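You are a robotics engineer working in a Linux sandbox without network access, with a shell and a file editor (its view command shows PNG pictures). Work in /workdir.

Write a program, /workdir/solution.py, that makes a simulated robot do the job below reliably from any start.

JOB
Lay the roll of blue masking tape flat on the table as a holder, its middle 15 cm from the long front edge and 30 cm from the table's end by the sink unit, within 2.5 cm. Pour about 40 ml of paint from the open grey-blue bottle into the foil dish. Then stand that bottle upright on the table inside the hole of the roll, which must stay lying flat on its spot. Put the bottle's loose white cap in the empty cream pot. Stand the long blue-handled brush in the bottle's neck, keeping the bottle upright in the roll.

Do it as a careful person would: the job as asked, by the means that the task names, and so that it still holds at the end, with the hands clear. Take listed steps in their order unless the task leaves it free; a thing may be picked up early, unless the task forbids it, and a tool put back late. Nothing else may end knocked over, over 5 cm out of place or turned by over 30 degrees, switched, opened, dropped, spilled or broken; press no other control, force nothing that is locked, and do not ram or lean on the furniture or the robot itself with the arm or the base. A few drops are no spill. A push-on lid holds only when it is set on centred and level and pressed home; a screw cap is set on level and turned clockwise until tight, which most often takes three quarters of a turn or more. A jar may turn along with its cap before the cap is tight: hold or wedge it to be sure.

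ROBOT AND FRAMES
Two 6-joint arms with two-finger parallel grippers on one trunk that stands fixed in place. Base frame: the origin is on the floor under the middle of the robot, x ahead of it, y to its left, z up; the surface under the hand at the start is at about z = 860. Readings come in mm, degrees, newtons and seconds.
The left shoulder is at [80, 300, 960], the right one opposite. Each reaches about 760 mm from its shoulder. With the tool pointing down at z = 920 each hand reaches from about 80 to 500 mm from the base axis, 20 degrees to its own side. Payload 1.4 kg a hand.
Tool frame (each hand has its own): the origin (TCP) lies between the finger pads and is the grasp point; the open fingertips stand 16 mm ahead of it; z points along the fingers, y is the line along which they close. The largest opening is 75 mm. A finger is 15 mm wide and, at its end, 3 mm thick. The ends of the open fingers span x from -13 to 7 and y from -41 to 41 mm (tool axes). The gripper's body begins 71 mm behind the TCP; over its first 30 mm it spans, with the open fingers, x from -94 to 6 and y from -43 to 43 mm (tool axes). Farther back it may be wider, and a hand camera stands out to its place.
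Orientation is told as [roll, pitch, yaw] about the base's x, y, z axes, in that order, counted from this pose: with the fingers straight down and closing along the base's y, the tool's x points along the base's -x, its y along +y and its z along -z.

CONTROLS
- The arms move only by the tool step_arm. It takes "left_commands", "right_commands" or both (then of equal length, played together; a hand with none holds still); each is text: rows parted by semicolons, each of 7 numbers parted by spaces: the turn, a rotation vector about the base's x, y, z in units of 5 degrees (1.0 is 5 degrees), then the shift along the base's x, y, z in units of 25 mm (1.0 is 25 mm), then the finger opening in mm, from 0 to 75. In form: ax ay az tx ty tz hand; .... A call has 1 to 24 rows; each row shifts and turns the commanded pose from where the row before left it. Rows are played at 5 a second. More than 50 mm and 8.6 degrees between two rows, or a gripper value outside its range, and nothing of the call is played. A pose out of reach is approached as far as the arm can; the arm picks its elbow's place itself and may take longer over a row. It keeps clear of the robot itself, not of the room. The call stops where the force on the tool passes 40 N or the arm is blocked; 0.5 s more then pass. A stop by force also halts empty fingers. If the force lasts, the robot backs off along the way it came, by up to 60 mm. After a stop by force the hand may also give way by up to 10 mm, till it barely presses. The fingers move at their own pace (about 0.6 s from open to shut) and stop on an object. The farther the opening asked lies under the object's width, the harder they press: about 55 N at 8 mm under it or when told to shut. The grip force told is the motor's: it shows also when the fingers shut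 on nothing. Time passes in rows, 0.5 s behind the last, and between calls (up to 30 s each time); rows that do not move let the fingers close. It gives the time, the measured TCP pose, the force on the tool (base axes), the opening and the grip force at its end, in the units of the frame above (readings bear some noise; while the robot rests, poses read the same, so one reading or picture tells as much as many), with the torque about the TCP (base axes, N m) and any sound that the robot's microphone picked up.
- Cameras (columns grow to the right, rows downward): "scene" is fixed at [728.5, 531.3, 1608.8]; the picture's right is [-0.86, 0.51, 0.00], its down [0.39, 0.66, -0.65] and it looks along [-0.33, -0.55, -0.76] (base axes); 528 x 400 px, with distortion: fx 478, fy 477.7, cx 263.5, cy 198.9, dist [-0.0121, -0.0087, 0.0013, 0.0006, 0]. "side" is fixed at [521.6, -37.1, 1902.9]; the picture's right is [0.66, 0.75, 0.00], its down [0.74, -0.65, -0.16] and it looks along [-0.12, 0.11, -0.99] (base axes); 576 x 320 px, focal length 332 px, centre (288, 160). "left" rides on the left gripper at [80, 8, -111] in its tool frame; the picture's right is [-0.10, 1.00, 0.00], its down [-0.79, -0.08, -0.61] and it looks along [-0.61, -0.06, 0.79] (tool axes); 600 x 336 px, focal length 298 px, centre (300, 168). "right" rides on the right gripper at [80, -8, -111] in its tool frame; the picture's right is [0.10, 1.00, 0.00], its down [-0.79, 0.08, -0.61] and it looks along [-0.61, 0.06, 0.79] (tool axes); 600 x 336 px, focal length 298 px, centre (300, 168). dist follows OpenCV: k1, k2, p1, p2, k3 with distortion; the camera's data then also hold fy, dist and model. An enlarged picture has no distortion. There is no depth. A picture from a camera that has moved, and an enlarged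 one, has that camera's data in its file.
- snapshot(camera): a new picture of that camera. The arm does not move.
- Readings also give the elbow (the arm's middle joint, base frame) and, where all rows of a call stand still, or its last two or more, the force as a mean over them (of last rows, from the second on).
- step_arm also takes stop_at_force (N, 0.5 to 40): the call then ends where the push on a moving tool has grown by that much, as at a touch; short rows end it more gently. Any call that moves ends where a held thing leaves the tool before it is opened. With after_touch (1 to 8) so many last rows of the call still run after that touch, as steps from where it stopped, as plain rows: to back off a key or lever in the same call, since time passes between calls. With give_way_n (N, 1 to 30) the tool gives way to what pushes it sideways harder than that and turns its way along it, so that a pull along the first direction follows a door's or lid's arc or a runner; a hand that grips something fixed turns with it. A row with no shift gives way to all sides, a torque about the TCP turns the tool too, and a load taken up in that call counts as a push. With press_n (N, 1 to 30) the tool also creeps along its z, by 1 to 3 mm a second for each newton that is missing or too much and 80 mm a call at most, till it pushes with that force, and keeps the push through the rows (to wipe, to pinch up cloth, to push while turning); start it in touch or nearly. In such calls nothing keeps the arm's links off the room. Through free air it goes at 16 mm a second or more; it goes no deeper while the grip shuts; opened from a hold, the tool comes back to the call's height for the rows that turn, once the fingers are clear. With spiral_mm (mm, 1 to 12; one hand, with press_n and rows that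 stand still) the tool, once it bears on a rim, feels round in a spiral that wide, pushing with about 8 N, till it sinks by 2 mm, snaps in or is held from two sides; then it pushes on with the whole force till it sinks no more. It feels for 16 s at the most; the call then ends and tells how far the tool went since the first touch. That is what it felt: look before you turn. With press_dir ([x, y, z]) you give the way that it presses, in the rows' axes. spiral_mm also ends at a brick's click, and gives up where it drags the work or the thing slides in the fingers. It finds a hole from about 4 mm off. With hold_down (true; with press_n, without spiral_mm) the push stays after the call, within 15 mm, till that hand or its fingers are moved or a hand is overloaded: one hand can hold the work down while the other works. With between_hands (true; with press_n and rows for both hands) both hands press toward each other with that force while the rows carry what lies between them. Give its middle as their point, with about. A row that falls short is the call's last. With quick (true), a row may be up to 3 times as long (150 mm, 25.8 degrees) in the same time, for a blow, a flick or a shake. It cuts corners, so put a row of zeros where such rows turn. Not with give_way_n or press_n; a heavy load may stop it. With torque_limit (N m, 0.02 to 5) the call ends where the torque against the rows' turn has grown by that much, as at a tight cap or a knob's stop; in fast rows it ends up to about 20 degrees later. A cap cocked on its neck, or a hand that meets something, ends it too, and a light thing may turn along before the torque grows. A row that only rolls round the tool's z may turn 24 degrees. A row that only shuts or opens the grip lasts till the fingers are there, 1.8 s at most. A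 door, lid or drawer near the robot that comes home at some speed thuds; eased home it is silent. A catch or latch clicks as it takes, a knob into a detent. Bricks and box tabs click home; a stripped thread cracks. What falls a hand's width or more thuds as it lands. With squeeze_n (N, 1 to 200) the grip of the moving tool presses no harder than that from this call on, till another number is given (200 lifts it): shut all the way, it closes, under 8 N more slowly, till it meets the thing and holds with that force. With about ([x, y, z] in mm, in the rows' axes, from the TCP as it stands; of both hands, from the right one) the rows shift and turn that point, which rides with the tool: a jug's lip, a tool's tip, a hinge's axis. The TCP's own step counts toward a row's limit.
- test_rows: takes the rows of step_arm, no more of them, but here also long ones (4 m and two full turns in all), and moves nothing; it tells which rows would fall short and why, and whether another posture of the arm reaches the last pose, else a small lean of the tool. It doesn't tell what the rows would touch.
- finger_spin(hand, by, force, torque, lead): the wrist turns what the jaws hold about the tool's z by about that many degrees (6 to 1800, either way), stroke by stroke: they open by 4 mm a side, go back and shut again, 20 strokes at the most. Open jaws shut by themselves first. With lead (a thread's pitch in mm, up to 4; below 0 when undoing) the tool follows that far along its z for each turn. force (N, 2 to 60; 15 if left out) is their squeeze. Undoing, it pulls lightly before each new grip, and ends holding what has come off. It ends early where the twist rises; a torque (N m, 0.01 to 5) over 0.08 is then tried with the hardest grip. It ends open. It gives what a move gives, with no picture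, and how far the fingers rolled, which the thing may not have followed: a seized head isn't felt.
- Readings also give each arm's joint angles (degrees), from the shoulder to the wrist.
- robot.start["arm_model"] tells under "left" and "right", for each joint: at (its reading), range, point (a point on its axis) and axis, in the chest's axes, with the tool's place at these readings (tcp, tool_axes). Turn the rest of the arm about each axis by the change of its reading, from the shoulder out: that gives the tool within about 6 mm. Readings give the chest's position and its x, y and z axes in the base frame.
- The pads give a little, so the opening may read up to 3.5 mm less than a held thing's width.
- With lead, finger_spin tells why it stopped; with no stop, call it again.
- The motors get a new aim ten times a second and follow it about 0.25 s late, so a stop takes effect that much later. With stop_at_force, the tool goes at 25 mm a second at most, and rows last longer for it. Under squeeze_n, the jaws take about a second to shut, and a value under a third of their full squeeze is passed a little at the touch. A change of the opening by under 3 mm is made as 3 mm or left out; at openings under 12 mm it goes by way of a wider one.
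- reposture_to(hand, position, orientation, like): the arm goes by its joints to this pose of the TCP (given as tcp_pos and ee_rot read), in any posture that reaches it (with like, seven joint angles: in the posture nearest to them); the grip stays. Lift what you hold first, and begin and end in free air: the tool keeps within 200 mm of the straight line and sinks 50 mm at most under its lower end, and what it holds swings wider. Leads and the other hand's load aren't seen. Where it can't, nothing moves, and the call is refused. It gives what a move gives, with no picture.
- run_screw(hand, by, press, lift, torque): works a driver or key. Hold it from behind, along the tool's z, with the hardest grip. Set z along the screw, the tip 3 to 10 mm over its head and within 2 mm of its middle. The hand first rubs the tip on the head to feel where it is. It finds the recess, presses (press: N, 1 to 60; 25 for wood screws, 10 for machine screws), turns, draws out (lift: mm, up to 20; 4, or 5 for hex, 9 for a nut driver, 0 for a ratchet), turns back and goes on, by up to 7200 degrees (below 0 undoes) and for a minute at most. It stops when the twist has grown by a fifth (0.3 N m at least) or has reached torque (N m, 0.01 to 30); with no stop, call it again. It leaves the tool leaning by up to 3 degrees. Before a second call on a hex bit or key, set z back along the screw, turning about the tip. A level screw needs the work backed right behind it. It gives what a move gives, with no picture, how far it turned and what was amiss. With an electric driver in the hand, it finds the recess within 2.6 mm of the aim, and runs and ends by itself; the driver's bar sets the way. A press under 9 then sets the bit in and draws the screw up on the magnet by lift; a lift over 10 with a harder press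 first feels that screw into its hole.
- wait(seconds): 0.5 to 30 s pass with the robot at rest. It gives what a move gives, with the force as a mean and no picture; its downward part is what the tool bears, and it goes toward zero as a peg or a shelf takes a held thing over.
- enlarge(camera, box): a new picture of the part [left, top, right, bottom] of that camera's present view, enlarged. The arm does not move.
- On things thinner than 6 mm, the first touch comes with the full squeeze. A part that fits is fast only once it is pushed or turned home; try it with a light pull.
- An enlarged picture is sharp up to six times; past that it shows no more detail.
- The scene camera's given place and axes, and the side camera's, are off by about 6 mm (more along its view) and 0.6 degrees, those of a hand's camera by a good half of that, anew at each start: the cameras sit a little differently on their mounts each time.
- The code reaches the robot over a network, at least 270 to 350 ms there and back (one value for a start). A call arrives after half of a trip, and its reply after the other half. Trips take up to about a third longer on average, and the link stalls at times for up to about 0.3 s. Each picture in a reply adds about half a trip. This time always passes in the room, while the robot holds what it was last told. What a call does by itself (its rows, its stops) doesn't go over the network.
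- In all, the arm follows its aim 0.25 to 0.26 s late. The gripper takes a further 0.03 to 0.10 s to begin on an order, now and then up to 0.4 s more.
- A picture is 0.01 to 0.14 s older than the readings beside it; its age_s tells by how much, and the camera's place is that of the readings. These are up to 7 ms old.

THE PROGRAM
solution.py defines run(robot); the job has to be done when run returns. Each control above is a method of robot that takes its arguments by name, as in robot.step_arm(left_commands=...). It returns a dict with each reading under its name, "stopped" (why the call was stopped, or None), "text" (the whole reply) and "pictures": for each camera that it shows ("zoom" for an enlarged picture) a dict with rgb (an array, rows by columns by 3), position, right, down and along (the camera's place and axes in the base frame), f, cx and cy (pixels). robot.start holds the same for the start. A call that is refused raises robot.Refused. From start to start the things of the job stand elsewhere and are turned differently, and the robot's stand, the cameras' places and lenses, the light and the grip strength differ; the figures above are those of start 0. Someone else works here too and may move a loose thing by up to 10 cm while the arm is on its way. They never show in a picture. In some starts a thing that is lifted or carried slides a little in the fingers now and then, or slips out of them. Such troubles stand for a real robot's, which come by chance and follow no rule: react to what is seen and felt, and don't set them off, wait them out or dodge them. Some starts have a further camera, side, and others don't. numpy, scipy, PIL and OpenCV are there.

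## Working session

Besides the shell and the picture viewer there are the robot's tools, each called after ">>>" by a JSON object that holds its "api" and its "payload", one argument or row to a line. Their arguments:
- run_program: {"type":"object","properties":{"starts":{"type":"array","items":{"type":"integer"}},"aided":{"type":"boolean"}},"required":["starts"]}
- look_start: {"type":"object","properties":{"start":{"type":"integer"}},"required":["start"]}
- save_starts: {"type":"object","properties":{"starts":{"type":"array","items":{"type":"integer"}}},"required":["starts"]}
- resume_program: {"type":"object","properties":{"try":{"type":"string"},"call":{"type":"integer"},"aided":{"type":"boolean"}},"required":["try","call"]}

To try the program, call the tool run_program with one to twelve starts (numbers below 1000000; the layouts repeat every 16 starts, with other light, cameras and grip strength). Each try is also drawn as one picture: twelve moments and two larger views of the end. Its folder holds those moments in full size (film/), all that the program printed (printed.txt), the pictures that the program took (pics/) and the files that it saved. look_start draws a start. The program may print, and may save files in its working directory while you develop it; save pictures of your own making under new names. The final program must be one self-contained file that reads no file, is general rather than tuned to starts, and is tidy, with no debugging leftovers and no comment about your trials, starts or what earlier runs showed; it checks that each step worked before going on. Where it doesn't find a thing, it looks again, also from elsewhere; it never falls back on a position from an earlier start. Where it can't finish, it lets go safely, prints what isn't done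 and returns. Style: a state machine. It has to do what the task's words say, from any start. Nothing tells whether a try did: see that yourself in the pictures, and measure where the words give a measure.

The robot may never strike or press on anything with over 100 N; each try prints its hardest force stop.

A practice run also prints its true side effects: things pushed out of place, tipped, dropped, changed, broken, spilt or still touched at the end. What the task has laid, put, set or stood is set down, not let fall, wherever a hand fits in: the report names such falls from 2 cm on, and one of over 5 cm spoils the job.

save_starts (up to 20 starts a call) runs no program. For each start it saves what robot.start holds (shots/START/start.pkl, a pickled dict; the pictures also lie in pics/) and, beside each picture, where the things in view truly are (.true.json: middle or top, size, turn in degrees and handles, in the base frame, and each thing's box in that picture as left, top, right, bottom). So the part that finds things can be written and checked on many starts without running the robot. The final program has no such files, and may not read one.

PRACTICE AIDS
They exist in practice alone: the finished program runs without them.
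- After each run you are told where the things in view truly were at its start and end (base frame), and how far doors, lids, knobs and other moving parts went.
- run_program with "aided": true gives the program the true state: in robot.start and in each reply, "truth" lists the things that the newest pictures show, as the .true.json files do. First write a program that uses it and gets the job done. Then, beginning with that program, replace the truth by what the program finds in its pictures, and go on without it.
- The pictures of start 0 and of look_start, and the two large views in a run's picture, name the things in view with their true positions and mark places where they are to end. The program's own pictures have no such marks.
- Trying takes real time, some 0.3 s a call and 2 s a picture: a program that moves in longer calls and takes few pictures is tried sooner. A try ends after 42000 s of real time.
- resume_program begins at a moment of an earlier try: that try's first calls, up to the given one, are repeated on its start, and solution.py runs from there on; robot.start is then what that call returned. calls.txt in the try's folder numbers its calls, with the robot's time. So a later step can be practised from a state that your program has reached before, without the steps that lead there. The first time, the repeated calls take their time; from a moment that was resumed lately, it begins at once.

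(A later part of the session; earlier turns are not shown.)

```bash
cd /workdir/dev && cat parts/50_vision.py && cat parts/40_things.py
```

```text
# ----------------------------------------------------------------------------------------------------
# Pictures and fits
# ----------------------------------------------------------------------------------------------------

def blur(image, sigma):
    return cv2.GaussianBlur(image, (0, 0), sigma)


def edge_directions(image):
    """The direction of the edge at each pixel as a doubled angle, of length 1 at a strong edge."""
    gx, gy = (np.atleast_3d(cv2.Sobel(image, -1, *order)) / 4 for order in ((1, 0), (0, 1)))
    xx, yy, xy = (gx * gx).sum(2), (gy * gy).sum(2), (gx * gy).sum(2)
    return blur(np.dstack([xx - yy, 2 * xy]) / (xx + yy + 30)[..., None], 0.9)


def camera_pose(picture):
    axes = np.array([picture["right"], picture["down"], picture["along"]], float).T
    return pose(Rotation.from_matrix(axes).as_matrix(), np.array(picture["position"], float))


class Layer:
    """A picture, shrunk by a whole factor, and the maps that fits read from it."""

    def __init__(self, rgb, free, shrink):
        size = (rgb.shape[1] // shrink, rgb.shape[0] // shrink)
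        self.scale = np.array(size) / rgb.shape[1::-1]
        self.shrink = shrink
        self.rgb = cv2.resize(rgb.astype(np.float32), size, interpolation=cv2.INTER_AREA)
        self.free = cv2.resize(free.astype(np.float32), size, interpolation=cv2.INTER_AREA)[..., None] > 0.5

    @cached_property
    def lab(self):
        return blur(cv2.cvtColor(self.rgb / 255, cv2.COLOR_RGB2Lab), 0.7)

    @cached_property
    def grain(self):
        """Near 1 on the fine, bright texture of fluted foil."""
        light = np.log(self.rgb.mean(2) + 15)
        busy = blur(ramp(np.abs(blur(light, 0.4) - blur(light, 1.3)), 0.015, 0.07), 1.3)
        disc = cv2.getStructuringElement(cv2.MORPH_ELLIPSE, (5, 5))
        return blur(cv2.erode(cv2.morphologyEx(ramp(busy, 0.15, 0.6), cv2.MORPH_CLOSE, disc), disc), 0.8)

    @cached_property
    def outlines(self):
        return edge_directions(self.lab)

    @cached_property
    def grain_outlines(self):
        return edge_directions(40 * self.grain)

    @cached_property
    def cues(self):
        """How much each pixel looks BLUE, NAVY, CREAM, PALE, TEAL, ORANGE, like PAINT and like the foil's GRAIN."""
        r, g, b = np.moveaxis(blur(self.rgb, 0.6), 2, 0)
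        most, least = np.maximum(np.maximum(r, g), b), np.minimum(np.minimum(r, g), b)
        yellow = (g - b - np.abs(r - g) / 2) / (most + 20)
        warmth = np.log((r + 12) / (b + 12))
        blueness = (b - (r + g) / 2) / (b + 20)
        return np.dstack([
            ramp(blueness, 0.1, 0.28),
            ramp((b - g) / (b + 20), 0.42, 0.55),
            ramp(yellow, 0.0, 0.1) * ramp(yellow, 0.6, 0.45),
            ramp(np.sqrt(least), 6, 14) * ramp((most - least) / (most + 20), 0.4, 0.25),
            ramp((np.minimum(g, b) - r) / (most + 12), 0.02, 0.14),
            ramp(warmth - blur(warmth, 3), 0.05, 0.3) * ramp(warmth, 0.1, 0.5),
            ramp(blueness, 0.25, 0.45),
            self.grain,
        ]) * self.free

    def read(self, image, pixels):
        """Interpolates a map of this layer at pixels of the full picture."""
        flat = ((pixels.reshape(-1, 2) + 0.5) * self.scale - 0.5).astype(np.float32)
        rows = np.resize(flat, (len(flat) // 1024 + 1, 1024, 2))
        values = cv2.remap(image, rows, None, cv2.INTER_LINEAR, borderMode=cv2.BORDER_REPLICATE)
        return values.reshape((-1,) + image.shape[2:])[:len(flat)].reshape(pixels.shape[:-1] + image.shape[2:])

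    def colour(self, pixels, cues):
        index = np.clip((pixels + 0.5) * self.scale, 0, np.array(self.rgb.shape[1::-1]) - 1).astype(int)
        return self.cues[index[..., 1], index[..., 0], cues]

    def agreement(self, outlines, pixels, normals):
        """1 where an edge with that normal runs through a pixel, -1 where one runs across it."""
        doubled = np.stack([normals[..., 0] ** 2 - normals[..., 1] ** 2, 2 * normals[..., 0] * normals[..., 1]], -1)
        return np.sum(self.read(outlines, pixels) * doubled, -1)

    def edges(self, image, pixels, normals, window):
        """How far along each normal the likeliest edge of a map lies, and how strong it is."""
        steps = np.arange(-window - 2, window + 3)
        along = normals[:, None, ::-1] * [1, -1]
        cut = sum(self.read(image, pixels[:, None] + self.shrink * (steps[:, None] * normals[:, None] + aside * along))
                  for aside in (-1.5, 0, 1.5)) / 3
        slope = length((cut[:, 2:] - cut[:, :-2]).reshape(len(cut), len(steps) - 2, -1))
        before, here, after = slope[:, :-2], slope[:, 1:-1], slope[:, 2:]
        merit = ((here >= before) & (here > after)) * np.minimum(here, 20) * np.exp(-(steps[2:-2] / window) ** 2)
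        best = np.arange(len(cut)), merit.argmax(1)
        fraction = (before - after)[best] / np.minimum(2 * (before - 2 * here + after)[best], -1e-6)
        return (steps[2:-2][best[1]] + np.clip(fraction, -0.5, 0.5)) * self.shrink, here[best] * (merit[best] > 0)


class View:
    """A picture of a hand's camera, with the posture that it was taken in."""

    def __init__(self, picture, arm, gap=None):
        self.arm, self.rgb, self.focal = arm, picture["rgb"], picture["f"]
        self.centre = np.array([picture["cx"], picture["cy"]]) - 0.5
        self.size = np.array(self.rgb.shape[1::-1])
        self.q = arm.chain.joints(camera_pose(picture) @ inverse(arm.camera.offset))
        self.free = self.past_fingers(arm.gap if gap is None else gap)
        self.layers = {}

    def past_fingers(self, gap):
        """The pixels that the hand itself does not hide."""
        pieces = [finger[k:k + 2].reshape(-1, 3) for finger in finger_corners(gap) for k in range(len(finger) - 1)]
        pieces.append(vector(*grid([-94, 7], [-60, 60], [-66, -90])))
        hidden = np.zeros(self.rgb.shape[:2], np.uint8)
        for piece in pieces:
            pixels = self.project(place(inverse(self.arm.camera.local()), piece))
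            cv2.fillConvexPoly(hidden, cv2.convexHull(pixels.astype(np.int32)), 1)
        free = cv2.distanceTransform(1 - hidden, cv2.DIST_L2, 3) > 0.025 * self.focal
        return np.pad(free[2:-2, 2:-2], 2)

    def layer(self, shrink):
        if shrink not in self.layers:
            self.layers[shrink] = Layer(self.rgb, self.free, shrink)
        return self.layers[shrink]

    def layer_for(self, distance, pixels_per_mm):
        return self.layer(int(np.clip(round(self.focal / distance / pixels_per_mm), 1, 6)))

    def pose(self):
        return self.arm.pose(self.q) @ self.arm.camera.local()

    def errors(self, frame):
        return {**self.arm.errors(frame, self.q), self.arm.camera.name: adjoint(self.pose(), frame)}

    def project(self, seen):
        """Pixels of points that are given in the camera's frame."""
        return self.centre + self.focal * seen[..., :2] / np.maximum(seen[..., 2:], 1)

    def frames(self, seen, border=3, past_fingers=True):
        """Whether points that are given in the camera's frame lie in the picture."""
        pixels = self.project(seen)
        index = np.clip(np.round(pixels), 0, self.size - 1).astype(int)
        inside = (seen[..., 2] > 30) & np.all(np.abs(pixels - self.size / 2) < self.size / 2 - border, -1)
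        return inside & (self.free[index[..., 1], index[..., 0]] | (not past_fingers))

    def shows(self, points, past_fingers=True):
        """Whether points of the room lie in the picture."""
        return self.frames(place(inverse(self.pose()), points), past_fingers=past_fingers)

    def edge_pixels(self, relative, points, tangents):
        """Pixels and normals of edge points of a frame whose pose from the camera is `relative`."""
        pixels = self.project(place(relative, points))
        along = unit(self.project(place(relative, points + 0.1 * tangents)) - pixels)
        return pixels, along[..., ::-1] * [1, -1]

    def pixel_motion(self, relative, points):
        """How the pixels of points move with a twist of their frame, by point, pixel axis and twist axis."""
        nudged = place(relative @ twist(0.01 * np.eye(6)), points)
        return np.moveaxis(self.project(nudged) - self.project(place(relative, points)), 0, -1) / 0.01


class Fit:
    """The twist that lays a shape best onto a picture, given its expected pose and the spread of that."""

    def __init__(self, view, shape, expected, spread, visible):
        self.view, self.shape, self.visible, self.spread = view, shape, visible, spread
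        self.expected, self.relative = expected, inverse(view.pose()) @ expected
        self.distance = length(place(self.relative, shape.height / 2 * Z[None])[0])
        self.coarse = view.layer_for(self.distance, 1.0)
        self.twist, self.information = np.zeros(6), np.zeros((6, 6))
        self.quality = self.colour = self.outline = 0.0
        self.aim(self.coarse)

    @property
    def pose(self):
        return self.expected @ twist(self.twist)

    def aim(self, layer):
        """Lays out the template for the present twist and notes which parts of it are in plain view."""
        self.now = self.relative @ twist(self.twist)
        step = 3 * layer.shrink * self.distance / self.view.focal
        self.template = template = self.shape.template(origin(inverse(self.now)), step)
        shown = self.visible(place(self.pose, np.vstack([template.points, template.rib_points, template.spots])))
        self.edge_shown, self.rib_shown, self.spot_shown = np.split(
            shown, np.cumsum([len(template.points), len(template.rib_points)]))
        self.share = self.edge_shown.sum() / max(len(self.edge_shown), 1)

    def scores(self, twists):
        """Colour and outline scores (1 is perfect) of the template under each of some further twists."""
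        template, view, layer, moved = self.template, self.view, self.coarse, self.now @ twist(twists)

        def agreement(outlines, points, tangents, shown):
            normals = view.edge_pixels(self.now, points[shown], tangents[shown])[1]
            return layer.agreement(outlines, view.project(place(moved, points[shown])), normals).mean(-1)

        outline = agreement(layer.grain_outlines if self.shape.ribs else layer.outlines,
                            template.points, template.tangents, self.edge_shown)
        if self.rib_shown.any():
            ribs = agreement(layer.outlines, template.rib_points, template.rib_tangents, self.rib_shown)
            outline = (outline + ribs) / 2
        if not len(template.spots):
            return outline, outline
        weights = template.weights * self.spot_shown
        colour = layer.colour(view.project(place(moved, template.spots)), template.cues) @ weights
        return colour / max(weights[weights > 0].sum(), 0.3), outline

    def search(self, spread):
        """Tries twists on grids along the directions of `spread` that move the picture most."""
        variances, directions = np.linalg.eigh(spread)
        root = directions * np.sqrt(np.maximum(variances, 0))
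        motion = self.view.pixel_motion(self.now, self.template.points[self.edge_shown]) @ root
        _, pixels, modes = np.linalg.svd(motion.reshape(-1, 6) / np.sqrt(len(motion)), full_matrices=False)
        modes, pixels = modes @ root.T, pixels / self.coarse.shrink + 1e-6
        best = np.zeros(6)
        for pair, reach in (((0, 1), 3.5), ((2, 3), 3), ((0, 1), 1), ((2, 4), 1.5), ((0, 1), 0.4)):
            counts = [int(np.clip(reach * pixels[k] / 1.3, 0 if pixels[k] < 0.4 else 2, 22)) for k in pair]
            trials = np.tile(best, ((2 * counts[0] + 1) * (2 * counts[1] + 1), 1))
            trials[:, pair] += np.transpose(grid(*[np.arange(-n, n + 1) * reach / max(n, 1) for n in counts]))
            colour, outline = self.scores(trials @ modes)
            best = trials[np.argmax(0.5 * colour + outline - 0.004 * np.sum(trials ** 2, 1))]
        self.twist = self.twist + best @ modes

    def refine(self):
        """Gauss-Newton steps on the distances between the template's edges and the picture's."""
        prior = np.linalg.inv(self.spread)
        fine = self.coarse if self.shape.ribs else self.view.layer_for(self.distance, 3.0)
        for layer, window in ((self.coarse, 4), (self.coarse, 3), (self.coarse, 2), (fine, 3), (fine, 2), (fine, 2)):
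            self.aim(layer)
            if self.edge_shown.sum() < 8:
                return
            points = self.template.points[self.edge_shown]
            pixels, normals = self.view.edge_pixels(self.now, points, self.template.tangents[self.edge_shown])
            misses, strengths = layer.edges(40 * layer.grain if self.shape.ribs else layer.lab, pixels, normals, window)
            rows = np.einsum("np,npk->nk", normals, self.view.pixel_motion(self.now, points))
            step = np.zeros(6)
            for _ in range(3):
                left = (misses - rows @ step) / layer.shrink
                weights = ramp(strengths, 1, 10) / (1 + (left / (0.3 * window)) ** 2) / layer.shrink ** 2
                self.information = rows.T @ (weights[:, None] * rows)
                step = np.linalg.solve(self.information + prior, rows.T @ (weights * misses) - prior @ self.twist)
            self.twist = self.twist + step

    def run(self, spread):
        if self.edge_shown.sum() >= 8 and self.share > 0.15:
            self.search(spread)
            self.refine()
            self.aim(self.coarse)
        if self.edge_shown.sum() >= 8 and self.share > 0.2:
            self.colour, self.outline = (score[0] for score in self.scores(np.zeros((1, 6))))
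            self.quality = np.sqrt(max(self.colour, 0) * max(self.outline, 0)) * min(1.0, 0.5 + 0.75 * self.share)
        return self


def likely_poses(view, thing, top, spots, count):
    """The resting poses over some spots of the table at which a picture's colours suit a thing best."""
    shape, to_camera = thing.shape, inverse(view.pose()) @ top.pose()
    eye = origin(inverse(to_camera))
    seen = place(to_camera, spots + min(shape.height / 2, shape.radius) * Z)
    pixels = view.project(seen)
    inside = (seen[:, 2] > 40) & np.all(np.abs(pixels - view.size / 2) < view.size / 2 + 20, -1)
    if not inside.any():
        return []
    layer = view.layer_for(np.median(length(seen[inside])), 1.0)
    if shape.lying:
        spots = spots[inside & (layer.colour(pixels, BLUE) > 0.5)]
        around = view.project(place(to_camera, (spots[:, None] + 14 * heading(np.arange(0, 360, 30))).reshape(-1, 3)))
        spots = spots[layer.colour(around, BLUE).reshape(-1, 12).mean(1) < 0.45][:1500]
        which, yaws = grid(np.arange(len(spots)), np.arange(0, 360, 3))
        groups = [(thing.resting_pose(spots[which.astype(int)], yaws), np.array([-400.0, 0, shape.height / 2]))]
    else:
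        spots = spots[inside]
        band = np.digitize(np.degrees(np.arcsin(unit(eye - spots)[:, 2])), [35, 55])
        groups = [(thing.resting_pose(spots[band == k], bearing(eye - spots[band == k])), 400 * heading(rise)[[0, 2, 1]])
                  for k, rise in enumerate((27, 45, 66))]
    scores = []
    for poses, typical_eye in groups:
        template = Template(shape, typical_eye, 8.0)
        for part in np.array_split(poses, len(poses) // 5000 + 1):
            pixels = view.project(place(to_camera @ part, template.spots))
            scores.append(layer.colour(pixels, template.cues) @ template.weights)
    poses, scores = np.concatenate([poses for poses, _ in groups]), np.concatenate(scores)
    ends = place(poses, np.array([0 * Z, shape.height * Z]))
    result = []
    while len(result) < count and len(scores) and scores.max() > 0.15:
        best = scores.argmax()
        result.append(poses[best])
        scores[length(ends - ends[best]).max(1) < 25] = 0
    return result


# ----------------------------------------------------------------------------------------------------
# The things of the job, each a solid of revolution about its own z
# ----------------------------------------------------------------------------------------------------

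BLUE, NAVY, CREAM, PALE, TEAL, ORANGE, PAINT, GRAIN = range(8)
OUTWARD, UPWARD, INWARD = 0, 90, 180


@dataclass
class Shape:
    """Radii and heights of what can be seen of a thing.  A facing is an angle from OUTWARD to INWARD."""
    profile: list                                # (radius, z) along the outer wall
    rings: list                                  # circular edges: (radius, z, facings of the faces beside it)
    patches: list                                # (colour cue, weight, radius, z, facing)
    solids: list                                 # bounding tubes: (inner radius, outer radius, bottom, top)
    halo: tuple                                  # (colour cue, weight) of what lies just around the thing
    floor: tuple = (0.3, 0.3, 0.006)             # least error of a fit: degrees, mm, share of the distance
    ribs: list = field(default_factory=list)     # fluted walls: (radius, z, facing)
    lying: bool = False

    @property
    def height(self):
        return self.profile[-1][1]

    @property
    def radius(self):
        return max(radius for radius, _ in self.profile)

    @property
    def size(self):
        return np.hypot(self.height, 2 * self.radius)

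    def template(self, eye, step):
        return Template(self, eye, step)

    def distance(self, points):
        """Signed distance of points, in the thing's frame, from its bounding tubes."""
        r, z = length(points[..., :2]), points[..., 2]
        result = np.full(r.shape, np.inf)
        for inner, outer, bottom, top in self.solids:
            beside = np.maximum(r - outer, inner - r) if inner else r - outer
            beyond = np.maximum(z - top, bottom - z)
            gap = np.hypot(np.maximum(beside, 0), np.maximum(beyond, 0)) + np.minimum(np.maximum(beside, beyond), 0)
            result = np.minimum(result, gap)
        return result

    def covers(self, points, eye, behind=False, margin=1.5):
        """Whether the thing lies on the sight line before (or also behind) each point."""
        ray = unit(points - eye)
        nearest = np.sum((self.height / 2 * Z - eye) * ray, -1)
        steps = nearest[:, None] + np.linspace(-0.5, 0.5, 41) * self.size
        hit = self.distance(eye + steps[..., None] * ray[:, None]) < margin
        return np.any(hit & (behind | (steps < length(points - eye)[:, None] - 3)), -1)

    def balls(self):
        """Balls (x, y, z, radius) that fill the bounding tubes."""
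        result = []
        for inner, outer, bottom, top in self.solids:
            radius = min((outer - inner) / (2 if inner else 1), (top - bottom) / 2)
            around = heading(np.arange(0, 360, 20)) * (outer - radius) if outer > radius else np.zeros((1, 3))
            for z in np.linspace(bottom + radius, top - radius, 1 + int((top - bottom) / max(radius, 10))):
                result.append(np.c_[around + z * Z, np.full(len(around), radius)])
        return np.vstack(result)


SHAPES = {
    "tape": Shape(
        profile=[(55.3, 0), (55.3, 24.5)],
        rings=[(55.3, 24.5, (OUTWARD, UPWARD)), (41, 24.5, (UPWARD,)), (38, 24.5, (UPWARD,)), (55.3, 0, (OUTWARD,))],
        patches=[(BLUE, 0.7, 48, 24.5, UPWARD), (BLUE, 0.3, 55.3, 12, OUTWARD), (BLUE, -0.5, 33, 24.5, UPWARD)],
        solids=[(38, 55.3, 0, 24.5)], halo=(BLUE, -0.5)),
    "bottle": Shape(
        profile=[(25.3, 4), (25.3, 110), (24, 119), (20, 127), (11.5, 133), (11.5, 146)],
        rings=[(11.5, 146, (OUTWARD, UPWARD)), (25.3, 79.5, (OUTWARD,)), (25.3, 77.3, (OUTWARD,)),
               (25.3, 16.3, (OUTWARD,)), (25.3, 12.5, (OUTWARD,))],
        patches=[(TEAL, 0.2, 23, 121, 25), (TEAL, 0.15, 11.5, 140, OUTWARD), (BLUE, 0.25, 25.3, 84, OUTWARD),
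                 (BLUE, -0.25, 25.3, 71, OUTWARD), (ORANGE, 0.2, 25.3, 78.4, OUTWARD),
                 (ORANGE, 0.2, 25.3, 14.4, OUTWARD), (PALE, -0.3, 25.3, 90, OUTWARD)],
        solids=[(0, 25.5, 0, 126), (0, 11.5, 120, 146)], halo=(TEAL, -0.2)),
    "dish": Shape(
        profile=[(42.5, 0), (60.5, 24)],
        rings=[(60.5, 24, (UPWARD,))],
        patches=[(GRAIN, 0.5, 51, 12, 143), (GRAIN, 0.5, 58, 24, UPWARD), (BLUE, -0.3, 57, 23, UPWARD),
                 (CREAM, -0.3, 57, 23, UPWARD)],
        ribs=[(48, 8, 143), (53, 15, 143)],
        solids=[(0, 61, 0, 24)], halo=(GRAIN, -0.8), floor=(2.0, 1.5, 0.04)),
    "cap": Shape(
        profile=[(15, 0), (15, 17)],
        rings=[(15, 17, (OUTWARD, UPWARD)), (15, 0, (OUTWARD,))],
        patches=[(PALE, 0.5, 11, 17, UPWARD), (PALE, 0.2, 4, 17, UPWARD), (PALE, 0.3, 15, 9, OUTWARD)],
        solids=[(0, 15.3, 0, 17)], halo=(PALE, -0.9), floor=(2.0, 0.4, 0.025)),
    "pot": Shape(
        profile=[(28.5, 0), (33.4, 60)],
        rings=[(33.4, 60, (OUTWARD, UPWARD)), (28.5, 0, (OUTWARD,))],
        patches=[(CREAM, 0.25, 29.5, 12, OUTWARD), (CREAM, 0.25, 32, 45, OUTWARD), (CREAM, 0.3, 28, 60, UPWARD),
                 (CREAM, 0.2, 12, 60, UPWARD)],
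        solids=[(0, 33.4, 0, 60)], halo=(CREAM, -0.6), floor=(0.7, 0.4, 0.015)),
    "brush": Shape(
        profile=[(1.7, 0), (3.2, 55), (4.2, 110), (4.5, 135), (3.5, 166), (2.8, 196), (3.2, 205), (0.8, 225)],
        rings=[(1.0, 0, (OUTWARD,)), (3.3, 166, (OUTWARD,)), (0.5, 225, (OUTWARD,))],
        patches=[(cue, weight / 16, 0, z, OUTWARD) for z in range(8, 166, 10) for cue, weight in ((BLUE, 1), (NAVY, -1))]
        + [(BLUE, -0.1, 0, z, OUTWARD) for z in (-16, -8, 174, 182, 190)],
        solids=[(0, 4, 0, 225)], halo=(BLUE, -0.8), floor=(0.3, 0.5, 0.02), lying=True),
}

HANDLE_LENGTH = 166.0
END_FOR_END = shift(HANDLE_LENGTH * Z) @ turn(X, 180.0)     # turns the brush round about its handle's middle


class Template:
    """The edges and colour samples that a shape shows to an eye, in the shape's frame."""

    def __init__(self, shape, eye, step):
        self.eye, self.step = eye, step
        edges = [] if shape.ribs else self.flanks(shape)
        for radius, z, facings in shape.rings:
            points, outward = self.circle(radius, z, facings, 0.12, step)
            edges.append((points, np.cross(Z, outward)))
        self.points, self.tangents = (np.vstack(part) for part in zip(*edges))
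        ribs = [(np.zeros((0, 3)), np.zeros((0, 3)))]
        for radius, z, facing in shape.ribs:
            points, outward = self.circle(radius, z, (facing,), 0.4, 2 * step)
            ribs.append((points, np.cos(np.radians(facing)) * Z - np.sin(np.radians(facing)) * outward))
        self.rib_points, self.rib_tangents = (np.vstack(part) for part in zip(*ribs))

        samples = [(cue, weight, self.circle(radius, z, (facing,), 0.25, max(step, radius / 3))[0])
                   for cue, weight, radius, z, facing in shape.patches]
        every = max(1, len(self.points) // 40)
        aside = 6 * unit(np.cross(self.tangents, self.points - eye))[::every]
        around = np.vstack([self.points[::every] + aside, self.points[::every] - aside])
        samples.append((*shape.halo, around[~shape.covers(around, eye, behind=True, margin=2.5)]))
        self.spots = np.vstack([points for _, _, points in samples])
        self.cues = np.concatenate([np.full(len(points), cue) for cue, _, points in samples])
        self.weights = np.concatenate([np.full(len(points), w / max(len(points), 1)) for _, w, points in samples])

    def circle(self, radius, z, facings, steepness, step):
        """The points of a circle where one of the faces is turned to the eye, and their outward directions."""
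        if radius == 0:
            return z * Z[None], X[None]
        count = int(np.clip(2 * np.pi * radius / step, 8, 120))
        outward = heading(bearing(self.eye) + np.arange(count) * 360 / count)
        points = radius * outward + z * Z
        sight = unit(self.eye - points)
        shown = np.any([np.sum((np.cos(a) * outward + np.sin(a) * Z) * sight, -1) > steepness
                        for a in np.radians(facings)], 0)
        return points[shown], outward[shown]

    def flanks(self, shape):
        """The two lines on each piece of the profile where the sight grazes it."""
        edges = []
        for (r0, z0), (r1, z1) in itertools.pairwise(shape.profile):
            cosine = (r0 + (r1 - r0) * (self.eye[2] - z0) / (z1 - z0)) / max(length(self.eye[:2]), 1)
            if abs(cosine) < 0.85:
                for side in (-1, 1):
                    outward = heading(bearing(self.eye) + side * np.degrees(np.arccos(cosine)))
                    low, high = r0 * outward + z0 * Z, r1 * outward + z1 * Z
                    count = int(np.clip(length(np.cross(high - low, unit(self.eye - low))) / self.step, 1, 30))
                    shares = (np.arange(count)[:, None] + 0.5) / count
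                    edges.append((low + shares * (high - low), np.tile(unit(high - low), (count, 1))))
        return edges


class Wire:
    """A shape that is nothing but some fixed lines; it is its own template."""
    height, ribs = 0.0, ()
    rib_points = rib_tangents = spots = np.zeros((0, 3))
    cues, weights = np.zeros(0, int), np.zeros(0)

    def __init__(self, lines, floor):
        self.points = np.vstack(lines)
        self.tangents = np.vstack([unit(np.gradient(line, axis=0)) for line in lines])
        self.floor = floor

    def template(self, eye, step):
        return self


def finger_wire(gap):
    """The outer and the inner outline of both open fingers, as the hand's camera sees them."""
    z = np.arange(15, -30, -2.5)
    outer = np.interp(-z, [-15, 0, 6, 12, 36], [3.1, 5.8, 6.9, 8.3, 18.3])
    inner = np.interp(-z, [-15, -13, -6, 0, 12, 28], [-0.1, -0.8, -0.9, -1.2, -1.3, -0.8])
    back = np.interp(-z, [-16, -10, 0, 11, 36], [2, -6, -12, -19, -38])
    return Wire([vector(x, side * (gap / 2 + y), z) for side in (-1, 1) for x, y in ((5, outer), (back, inner))],
                (0.5, 0.3, 0.006))


FRONT_EDGE = vector(1.5, np.arange(-25, -1000, -12), 0)
END_EDGE = vector(np.arange(25, 300, 8), -1.5, 0)
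TABLE_WIRE = Wire([FRONT_EDGE, END_EDGE], (0.3, 2.0, 0.01))


class Thing(Body):
    """One of the things of the job."""

    def resting_pose(self, spot, yaw=0.0):
        """The pose, from the table top, of the thing at rest with its middle over a spot."""
        over = shift(spot * [1, 1, 0]) @ turn(Z, yaw)
        if self.shape.lying:
            return over @ shift(self.shape.radius * Z) @ turn(Y, 90.0) @ shift(-self.shape.height / 2 * Z)
        return over

    def rest(self, top, offset, sigma):
        """Notes that the thing rests on the table, within about `sigma` of a pose."""
        if self.shape.lying:
            self.attach(top, offset, [min(sigma, 5), 0.4, 0, 0.6, sigma, sigma])
        else:
            self.attach(top, offset, [0, 0, 0, sigma, sigma, 0])

    def outline(self):
        """Some points all over the thing's outer wall."""
        heights = np.linspace(0, self.shape.height, 3 + int(self.shape.height // 60))
        radii = np.interp(heights, *np.transpose(self.shape.profile)[::-1])
        points = radii[:, None, None] * heading(np.arange(0, 360, 60)) + heights[:, None, None] * Z
        return place(self.pose(), points.reshape(-1, 3))

    def balls(self):
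        balls = self.shape.balls()
        return np.c_[place(self.pose(), balls[:, :3]), balls[:, 3]]

    def distance(self, points):
        return self.shape.distance(place(inverse(self.pose()), points.reshape(-1, 3))).reshape(points.shape[:-1])
```

```bash
cd /workdir/dev && cat parts/75_worker.py
```

```text
# ----------------------------------------------------------------------------------------------------
# Skills: looking, picking up and setting down.  A use is a function of an arm and a grip that gives Options.
# ----------------------------------------------------------------------------------------------------

# Postures of the left arm (the right one's are mirrored): azimuth and distance from its root, height, tilt, roll.
PARKED = (0, 240, 1070, 15, 0)
SURVEY_POSTURES = [(-35, 300, 1070, 18, 0), (-40, 490, 1090, 33, -70), (0, 480, 1090, 28, 80), (5, 280, 1070, 16, 0)]
WIDER_POSTURES = [(-60, 420, 1080, 25, -30), (-18, 430, 1060, 25, 0), (8, 440, 1040, 25, -50), (30, 400, 1090, 25, 40)]

LIFT_OFF = np.array([-30.0, 0.0, 110.0])
TOUCH = 3.0              # a hand is sent this far past a touch, which its soft joints take up
AWKWARD = -32.0          # a thing whose best grip scores under this is first moved to a handier place


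def posture(arm, azimuth, distance, height, tilt, roll):
    mirror = np.sign(arm.chain.root[1])
    position = arm.chain.root * [1, 1, 0] + distance * heading(mirror * azimuth) + height * Z
    return tool_pose(position, mirror * azimuth, tilt, mirror * roll)


class Worker:
    def __init__(self, robot):
        belief = Belief()
        self.arms = [Arm(robot, side, belief) for side in ("left", "right")]
        self.scene = Scene(belief, self.arms)
        self.planner = Planner(self.scene)
        self.taken_with = self.missed = None
        for arm in self.arms:
            self.scene.check_mount(View(robot.start["pictures"][arm.side], arm))
            arm.way_out = [shift(LIFT_OFF) @ arm.pose()]

    @property
    def free_arms(self):
        return [arm for arm in self.arms if not arm.load]

    def travel(self, arm, goal, gap=None):
        arm.back_out()
        arm.move(self.planner.route(arm, goal, gap), 18.0 if arm.load else 33.0, gap)

    def park(self, *arms):
        for arm in arms:
            goal = posture(arm, *PARKED)
            if length(origin(arm.pose()) - origin(goal)) > 30:
                self.travel(arm, goal)

    # Looking

    def glance(self):
        """Parks the free hands and looks over the table from there.  Gives the things seen."""
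        self.park(*self.free_arms)
        return set().union(*(self.scene.review(arm.view()) for arm in self.free_arms))

    def survey(self, sought):
        """Looks over the table from many places for some things, and for the table's corner if that isn't known."""
        self.park(*self.free_arms)
        views = []
        for postures in (SURVEY_POSTURES, WIDER_POSTURES):
            for arm in self.free_arms:
                for angles in postures:
                    self.travel(arm, posture(arm, *angles), SHUT)
                    views.append(arm.view())
                self.park(arm)
            placed = self.scene.survey(views, sought)
            sought = [thing for thing in sought if thing not in placed]
            if self.scene.others() and not self.scene.corner.known:
                self.scene.find_corner(views)
            if self.scene.corner.known and not sought:
                return
        raise Setback(f"the {(sought + [self.scene.corner])[0].name} is not to be found")

    def go_to_see(self, arm, points, things, distance=300.0, rise=50.0, shunned=(), beside=()):
        """Takes a free hand to where its camera shows some points.  Gives its line of sight."""
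        plan = self.planner.vantage(arm, points, things, distance, rise, shunned, beside)
        if not plan:
            raise Setback(f"the {arm.side} hand finds no place to look from")
        self.travel(arm, plan.way[0], SHUT)
        return plan.way[0][:3, :3] @ SIGHT

    def find(self, thing):
        """Makes sure where a resting thing is: from near where it was, from elsewhere, then from all over."""
        arm, sights = min(self.free_arms, key=lambda arm: length(thing.middle - arm.chain.root)), []
        self.park(*(other for other in self.free_arms if other is not arm))
        for distance in (300.0, 360.0):
            sights.append(self.go_to_see(arm, thing.outline(), [thing], distance, shunned=sights))
            if thing in self.scene.review(arm.view(), thing):
                return
        self.survey([thing])

    def expect(self, view, thing):
        """Checks that a view shows a resting thing about where it was."""
        before = thing.outline()
        if thing not in self.scene.review(view, thing):
            self.missed = thing
            raise Setback(f"the {thing.name} is not seen where it was")
        if cdist(before, thing.outline()).min(1).max() > 20 + thing.shape.radius / 4:
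            raise Setback(f"the {thing.name} has been moved")

    def sees_load(self, arm, view):
        """Finds in a view how a thing sits in a hand by now.  Tells whether it was seen."""
        if not arm.holds:
            raise Setback(f"the {arm.load.name} has slipped out of the fingers")
        return self.scene.follow_load(view, arm.load)

    def watch_load(self, arm, also=(), rise=30.0, shunned=(), beside=()):
        """Has the other hand see how a load sits, with some things in view too.  Gives its line of sight."""
        watcher, things, sights = self.planner.other(arm), [arm.load, *also], list(shunned)
        points = np.vstack([thing.outline() for thing in things])
        for _ in range(3):
            sights.append(self.go_to_see(watcher, points, things, rise=rise, shunned=sights, beside=beside))
            for thing in also:
                self.expect(watcher.view(thing.outline()), thing)
            if self.sees_load(arm, watcher.view(arm.load.outline())):
                return sights[-1]
        raise Setback(f"the {arm.load.name} is not seen in the fingers")

    def sits_well(self, arm):
        """Looks whether a load still sits in the fingers much as it was taken."""
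        if HANDLINGS[arm.load.name].watched:
            self.watch_load(arm)
        else:
            self.sees_load(arm, arm.view())
        slide = untwist(inverse(self.taken_with) @ arm.grip_pose)
        return length(slide[:3]) < 12 and length(slide[3:]) < 14 and HANDLINGS[arm.load.name].fills(arm.gap)

    # Choosing grips and places

    def worth(self, arm, held, uses):
        return sum(self.planner.choose(arm, use(arm, held.grip), held).score for use in uses)

    def grips_for(self, thing):
        handling = HANDLINGS[thing.name]
        return [(arm, grip, merit) for arm in self.arms for grip, merit in zip(handling.grips, handling.merits)]

    def best_grip(self, thing, *uses):
        """A plan whose way is (arm, grip): the best one for picking a thing up and for some uses."""
        best = NO_PLAN
        for arm, grip, merit in self.grips_for(thing):
            score = merit + self.planner.choose(arm, to_pick(self.scene, thing, grip)).score
            if np.isfinite(score):
                best = best_of([best, Plan(score + self.worth(arm, Hold(thing, grip), uses), way=(arm, grip))])
        return best

    def spare_places(self, thing):
        """Resting poses on the free strip of the table that leave the roll's spot free, and their merits."""
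        corner = self.scene.corner.pose()
        spots = place(corner, vector(*grid(np.arange(50, 220, 25), np.arange(-900, -80, 35)), 0))
        yaws = np.arange(0, 360, 15.0) if thing.shape.lying else np.zeros(1)
        poses = self.scene.top.pose() @ thing.resting_pose(spots[:, None], yaws).reshape(-1, 4, 4)
        balls = thing.shape.balls()
        points = place(poses, balls[:, :3])
        on_table = (points - origin(corner)) @ corner[:3, :3]
        rooms = [on_table[..., 0], BACK_OF_TABLE[0][0] - on_table[..., 0], length((on_table - TAPE_SPOT)[..., :2]) - 70]
        rooms += [other.distance(points) - 10 for other in self.scene.others(thing)]
        free = np.min(np.min(rooms, 0) - balls[:, 3], 1) > 20
        return poses[free], -0.02 * length(points[free].mean(1) - thing.middle)

    def handy_places(self, thing, uses):
        """The spare places from which a thing can best be picked up for some uses, and their merits."""
        poses, merits = self.spare_places(thing)
        ease = np.full(len(poses), -np.inf)
        for arm, grip, merit in self.grips_for(thing):
            score = merit + self.worth(arm, Hold(thing, grip), uses)
            if np.isfinite(score):
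                hopes = self.planner.hopes(arm, to_pick(self.scene, thing, grip, poses))[1]
                ease = np.maximum(ease, score + hopes.reshape(len(poses), -1).max(1))
        best = np.argsort(-merits - ease)[:80]
        return poses[best], (merits + ease)[best], ease.max()

    def plan_for(self, arm, use):
        plan = self.planner.choose(arm, use(arm, arm.grip_pose), arm.held)
        if not plan:
            raise Setback(f"the {arm.side} arm cannot take the {arm.load.name} there")
        return plan

    # Picking up

    def fetch(self, thing, *uses):
        """Gives an arm that holds a thing in a grip that suits some uses."""
        for arm in self.arms:
            if arm.load is thing and self.sits_well(arm):
                self.park(self.planner.other(arm))
                if np.isfinite(self.worth(arm, arm.held, uses)):
                    return arm
            if arm.load:
                self.put_aside(arm)
        if thing not in self.glance():
            self.find(thing)
            self.park(*self.arms)
        chosen = self.best_grip(thing, *uses)
        if chosen.score < AWKWARD and self.make_handy(thing, uses, chosen.score):
            chosen = self.best_grip(thing, *uses)
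        if not chosen:
            raise Setback(f"there is no good grip on the {thing.name}")
        return self.pick(thing, *chosen.way)

    def make_handy(self, thing, uses, present_score):
        """Moves a thing to where it can be gripped much better for some uses.  Tells whether it did."""
        poses, merits, ease = self.handy_places(thing, uses)

        def there(_, grip):
            return to_set_down(self.scene, thing, poses, grip, merits)

        chosen = ease > present_score + 12 and self.best_grip(thing, there)
        if chosen:
            self.carry_and_set_down(self.pick(thing, *chosen.way), there)
            self.park(*self.arms)
        return bool(chosen)

    def pick(self, thing, arm, grip):
        """Picks a thing up, looking at it twice on the way in, and lifts it a little.  Gives the arm."""
        handling = HANDLINGS[thing.name]
        plan = self.planner.choose(arm, to_pick(self.scene, thing, grip))

        def station(index):
            return to_pick(self.scene, thing, grip).ways[plan.index, index]

        self.travel(arm, station(0), handling.opening)
        self.expect(arm.view(), thing)
        arm.way_out = [station(0)]
        arm.line(station(1))
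        arm.settle()
        self.expect(arm.view(), thing)
        goal = station(2)
        arm.creep(shift(-TOUCH * thing.shape.lying * Z) @ goal)
        arm.grip(SHUT, squeeze_n=handling.squeeze)
        if not handling.fills(arm.gap):
            arm.grip(handling.opening)
            raise Setback(f"the fingers missed the {thing.name}")
        off_plan = twist(untwist(inverse(arm.pose()) @ goal) * [0, 1, 0, 1, 0, 1])
        thing.attach(arm, off_plan @ inverse(grip), IN_HAND_SIGMA)
        arm.load, arm.way_out, self.taken_with = thing, [], grip
        arm.bear(handling.mass)
        arm.line(shift(30 * Z) @ goal, 8)
        arm.settle(3.0)
        if not self.sits_well(arm):
            raise Setback(f"the {thing.name} has slid in the fingers")
        self.park(self.planner.other(arm))
        return arm

    # Setting down

    def carry_and_set_down(self, arm, use, into=()):
        """Takes a load over its place, looks how it sits by now, sets it down and sees that it rests there."""
        thing, plan = arm.load, self.plan_for(arm, use)
        self.travel(arm, plan.way[0])
        arm.settle()
        if HANDLINGS[thing.name].watched:
            eye = self.planner.other(arm)
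            self.watch_load(arm, into, beside=plan.way)
        else:
            eye, view = arm, arm.view()
            self.sees_load(arm, view)
            self.scene.follow(view, self.scene.corner)
        over, down, back = use(arm, arm.grip_pose).ways[plan.index]
        arm.line(over)
        arm.way_out = [over]
        self.lower(arm, down)
        if thing.outline()[:, 2].min() > self.scene.top.height + 10:
            arm.bear(HANDLINGS[thing.name].mass)
            raise Setback(f"the {thing.name} does not get down to the table")
        self.let_go(arm, back=[back])
        if thing not in self.scene.review(eye.view(), thing):
            self.find(thing)

    @staticmethod
    def lower(arm, down):
        """Lowers a load to where it touches, and hands its weight over."""
        if origin(arm.pose())[2] > origin(down)[2] + 15:
            arm.line(shift(12 * Z) @ down, 6)
            arm.settle()
        arm.creep(shift(-TOUCH * Z) @ down)
        arm.bear(0.0)

    def let_go(self, arm, back=None, opening=None, sigma=4.0):
        """Opens the fingers and draws them back through some poses, or else a little along themselves."""
        thing, arm.load = arm.load, None
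        self.scene.let_fall(thing, sigma)
        arm.way_out = [arm.pose() @ shift(-60 * Z)] if back is None else list(back)[::-1]
        arm.grip(opening or HANDLINGS[thing.name].opening)
        arm.back_out()

    def put_aside(self, arm):
        """Sets a load down out of the way: on a spare place, unless it is as good as down already."""
        thing = arm.load
        height = thing.outline()[:, 2].min() - self.scene.top.height
        poses, merits = self.spare_places(thing)
        nearest = np.argsort(-merits)[:200]

        def aside(_, grip):
            return to_set_down(self.scene, thing, poses[nearest], grip, 5 * merits[nearest])

        self.park(self.planner.other(arm))
        if height > 18 and np.isfinite(self.worth(arm, arm.held, [aside])):
            self.carry_and_set_down(arm, aside)
        else:
            self.lower(arm, shift(-height * Z) @ arm.pose())
            self.let_go(arm, sigma=10.0)

    def recover(self):
        """Lets go of what has slipped, backs out of tight places and finds what was not where it was expected."""
        for arm in self.arms:
            if arm.load:
                arm.back_out()
                arm.grip(SHUT)
                if not arm.holds:
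                    arm.bear(0.0)
                    self.let_go(arm, sigma=20.0)
            arm.back_out()
        missed, self.missed = self.missed, None
        if missed:
            self.find(missed)
```

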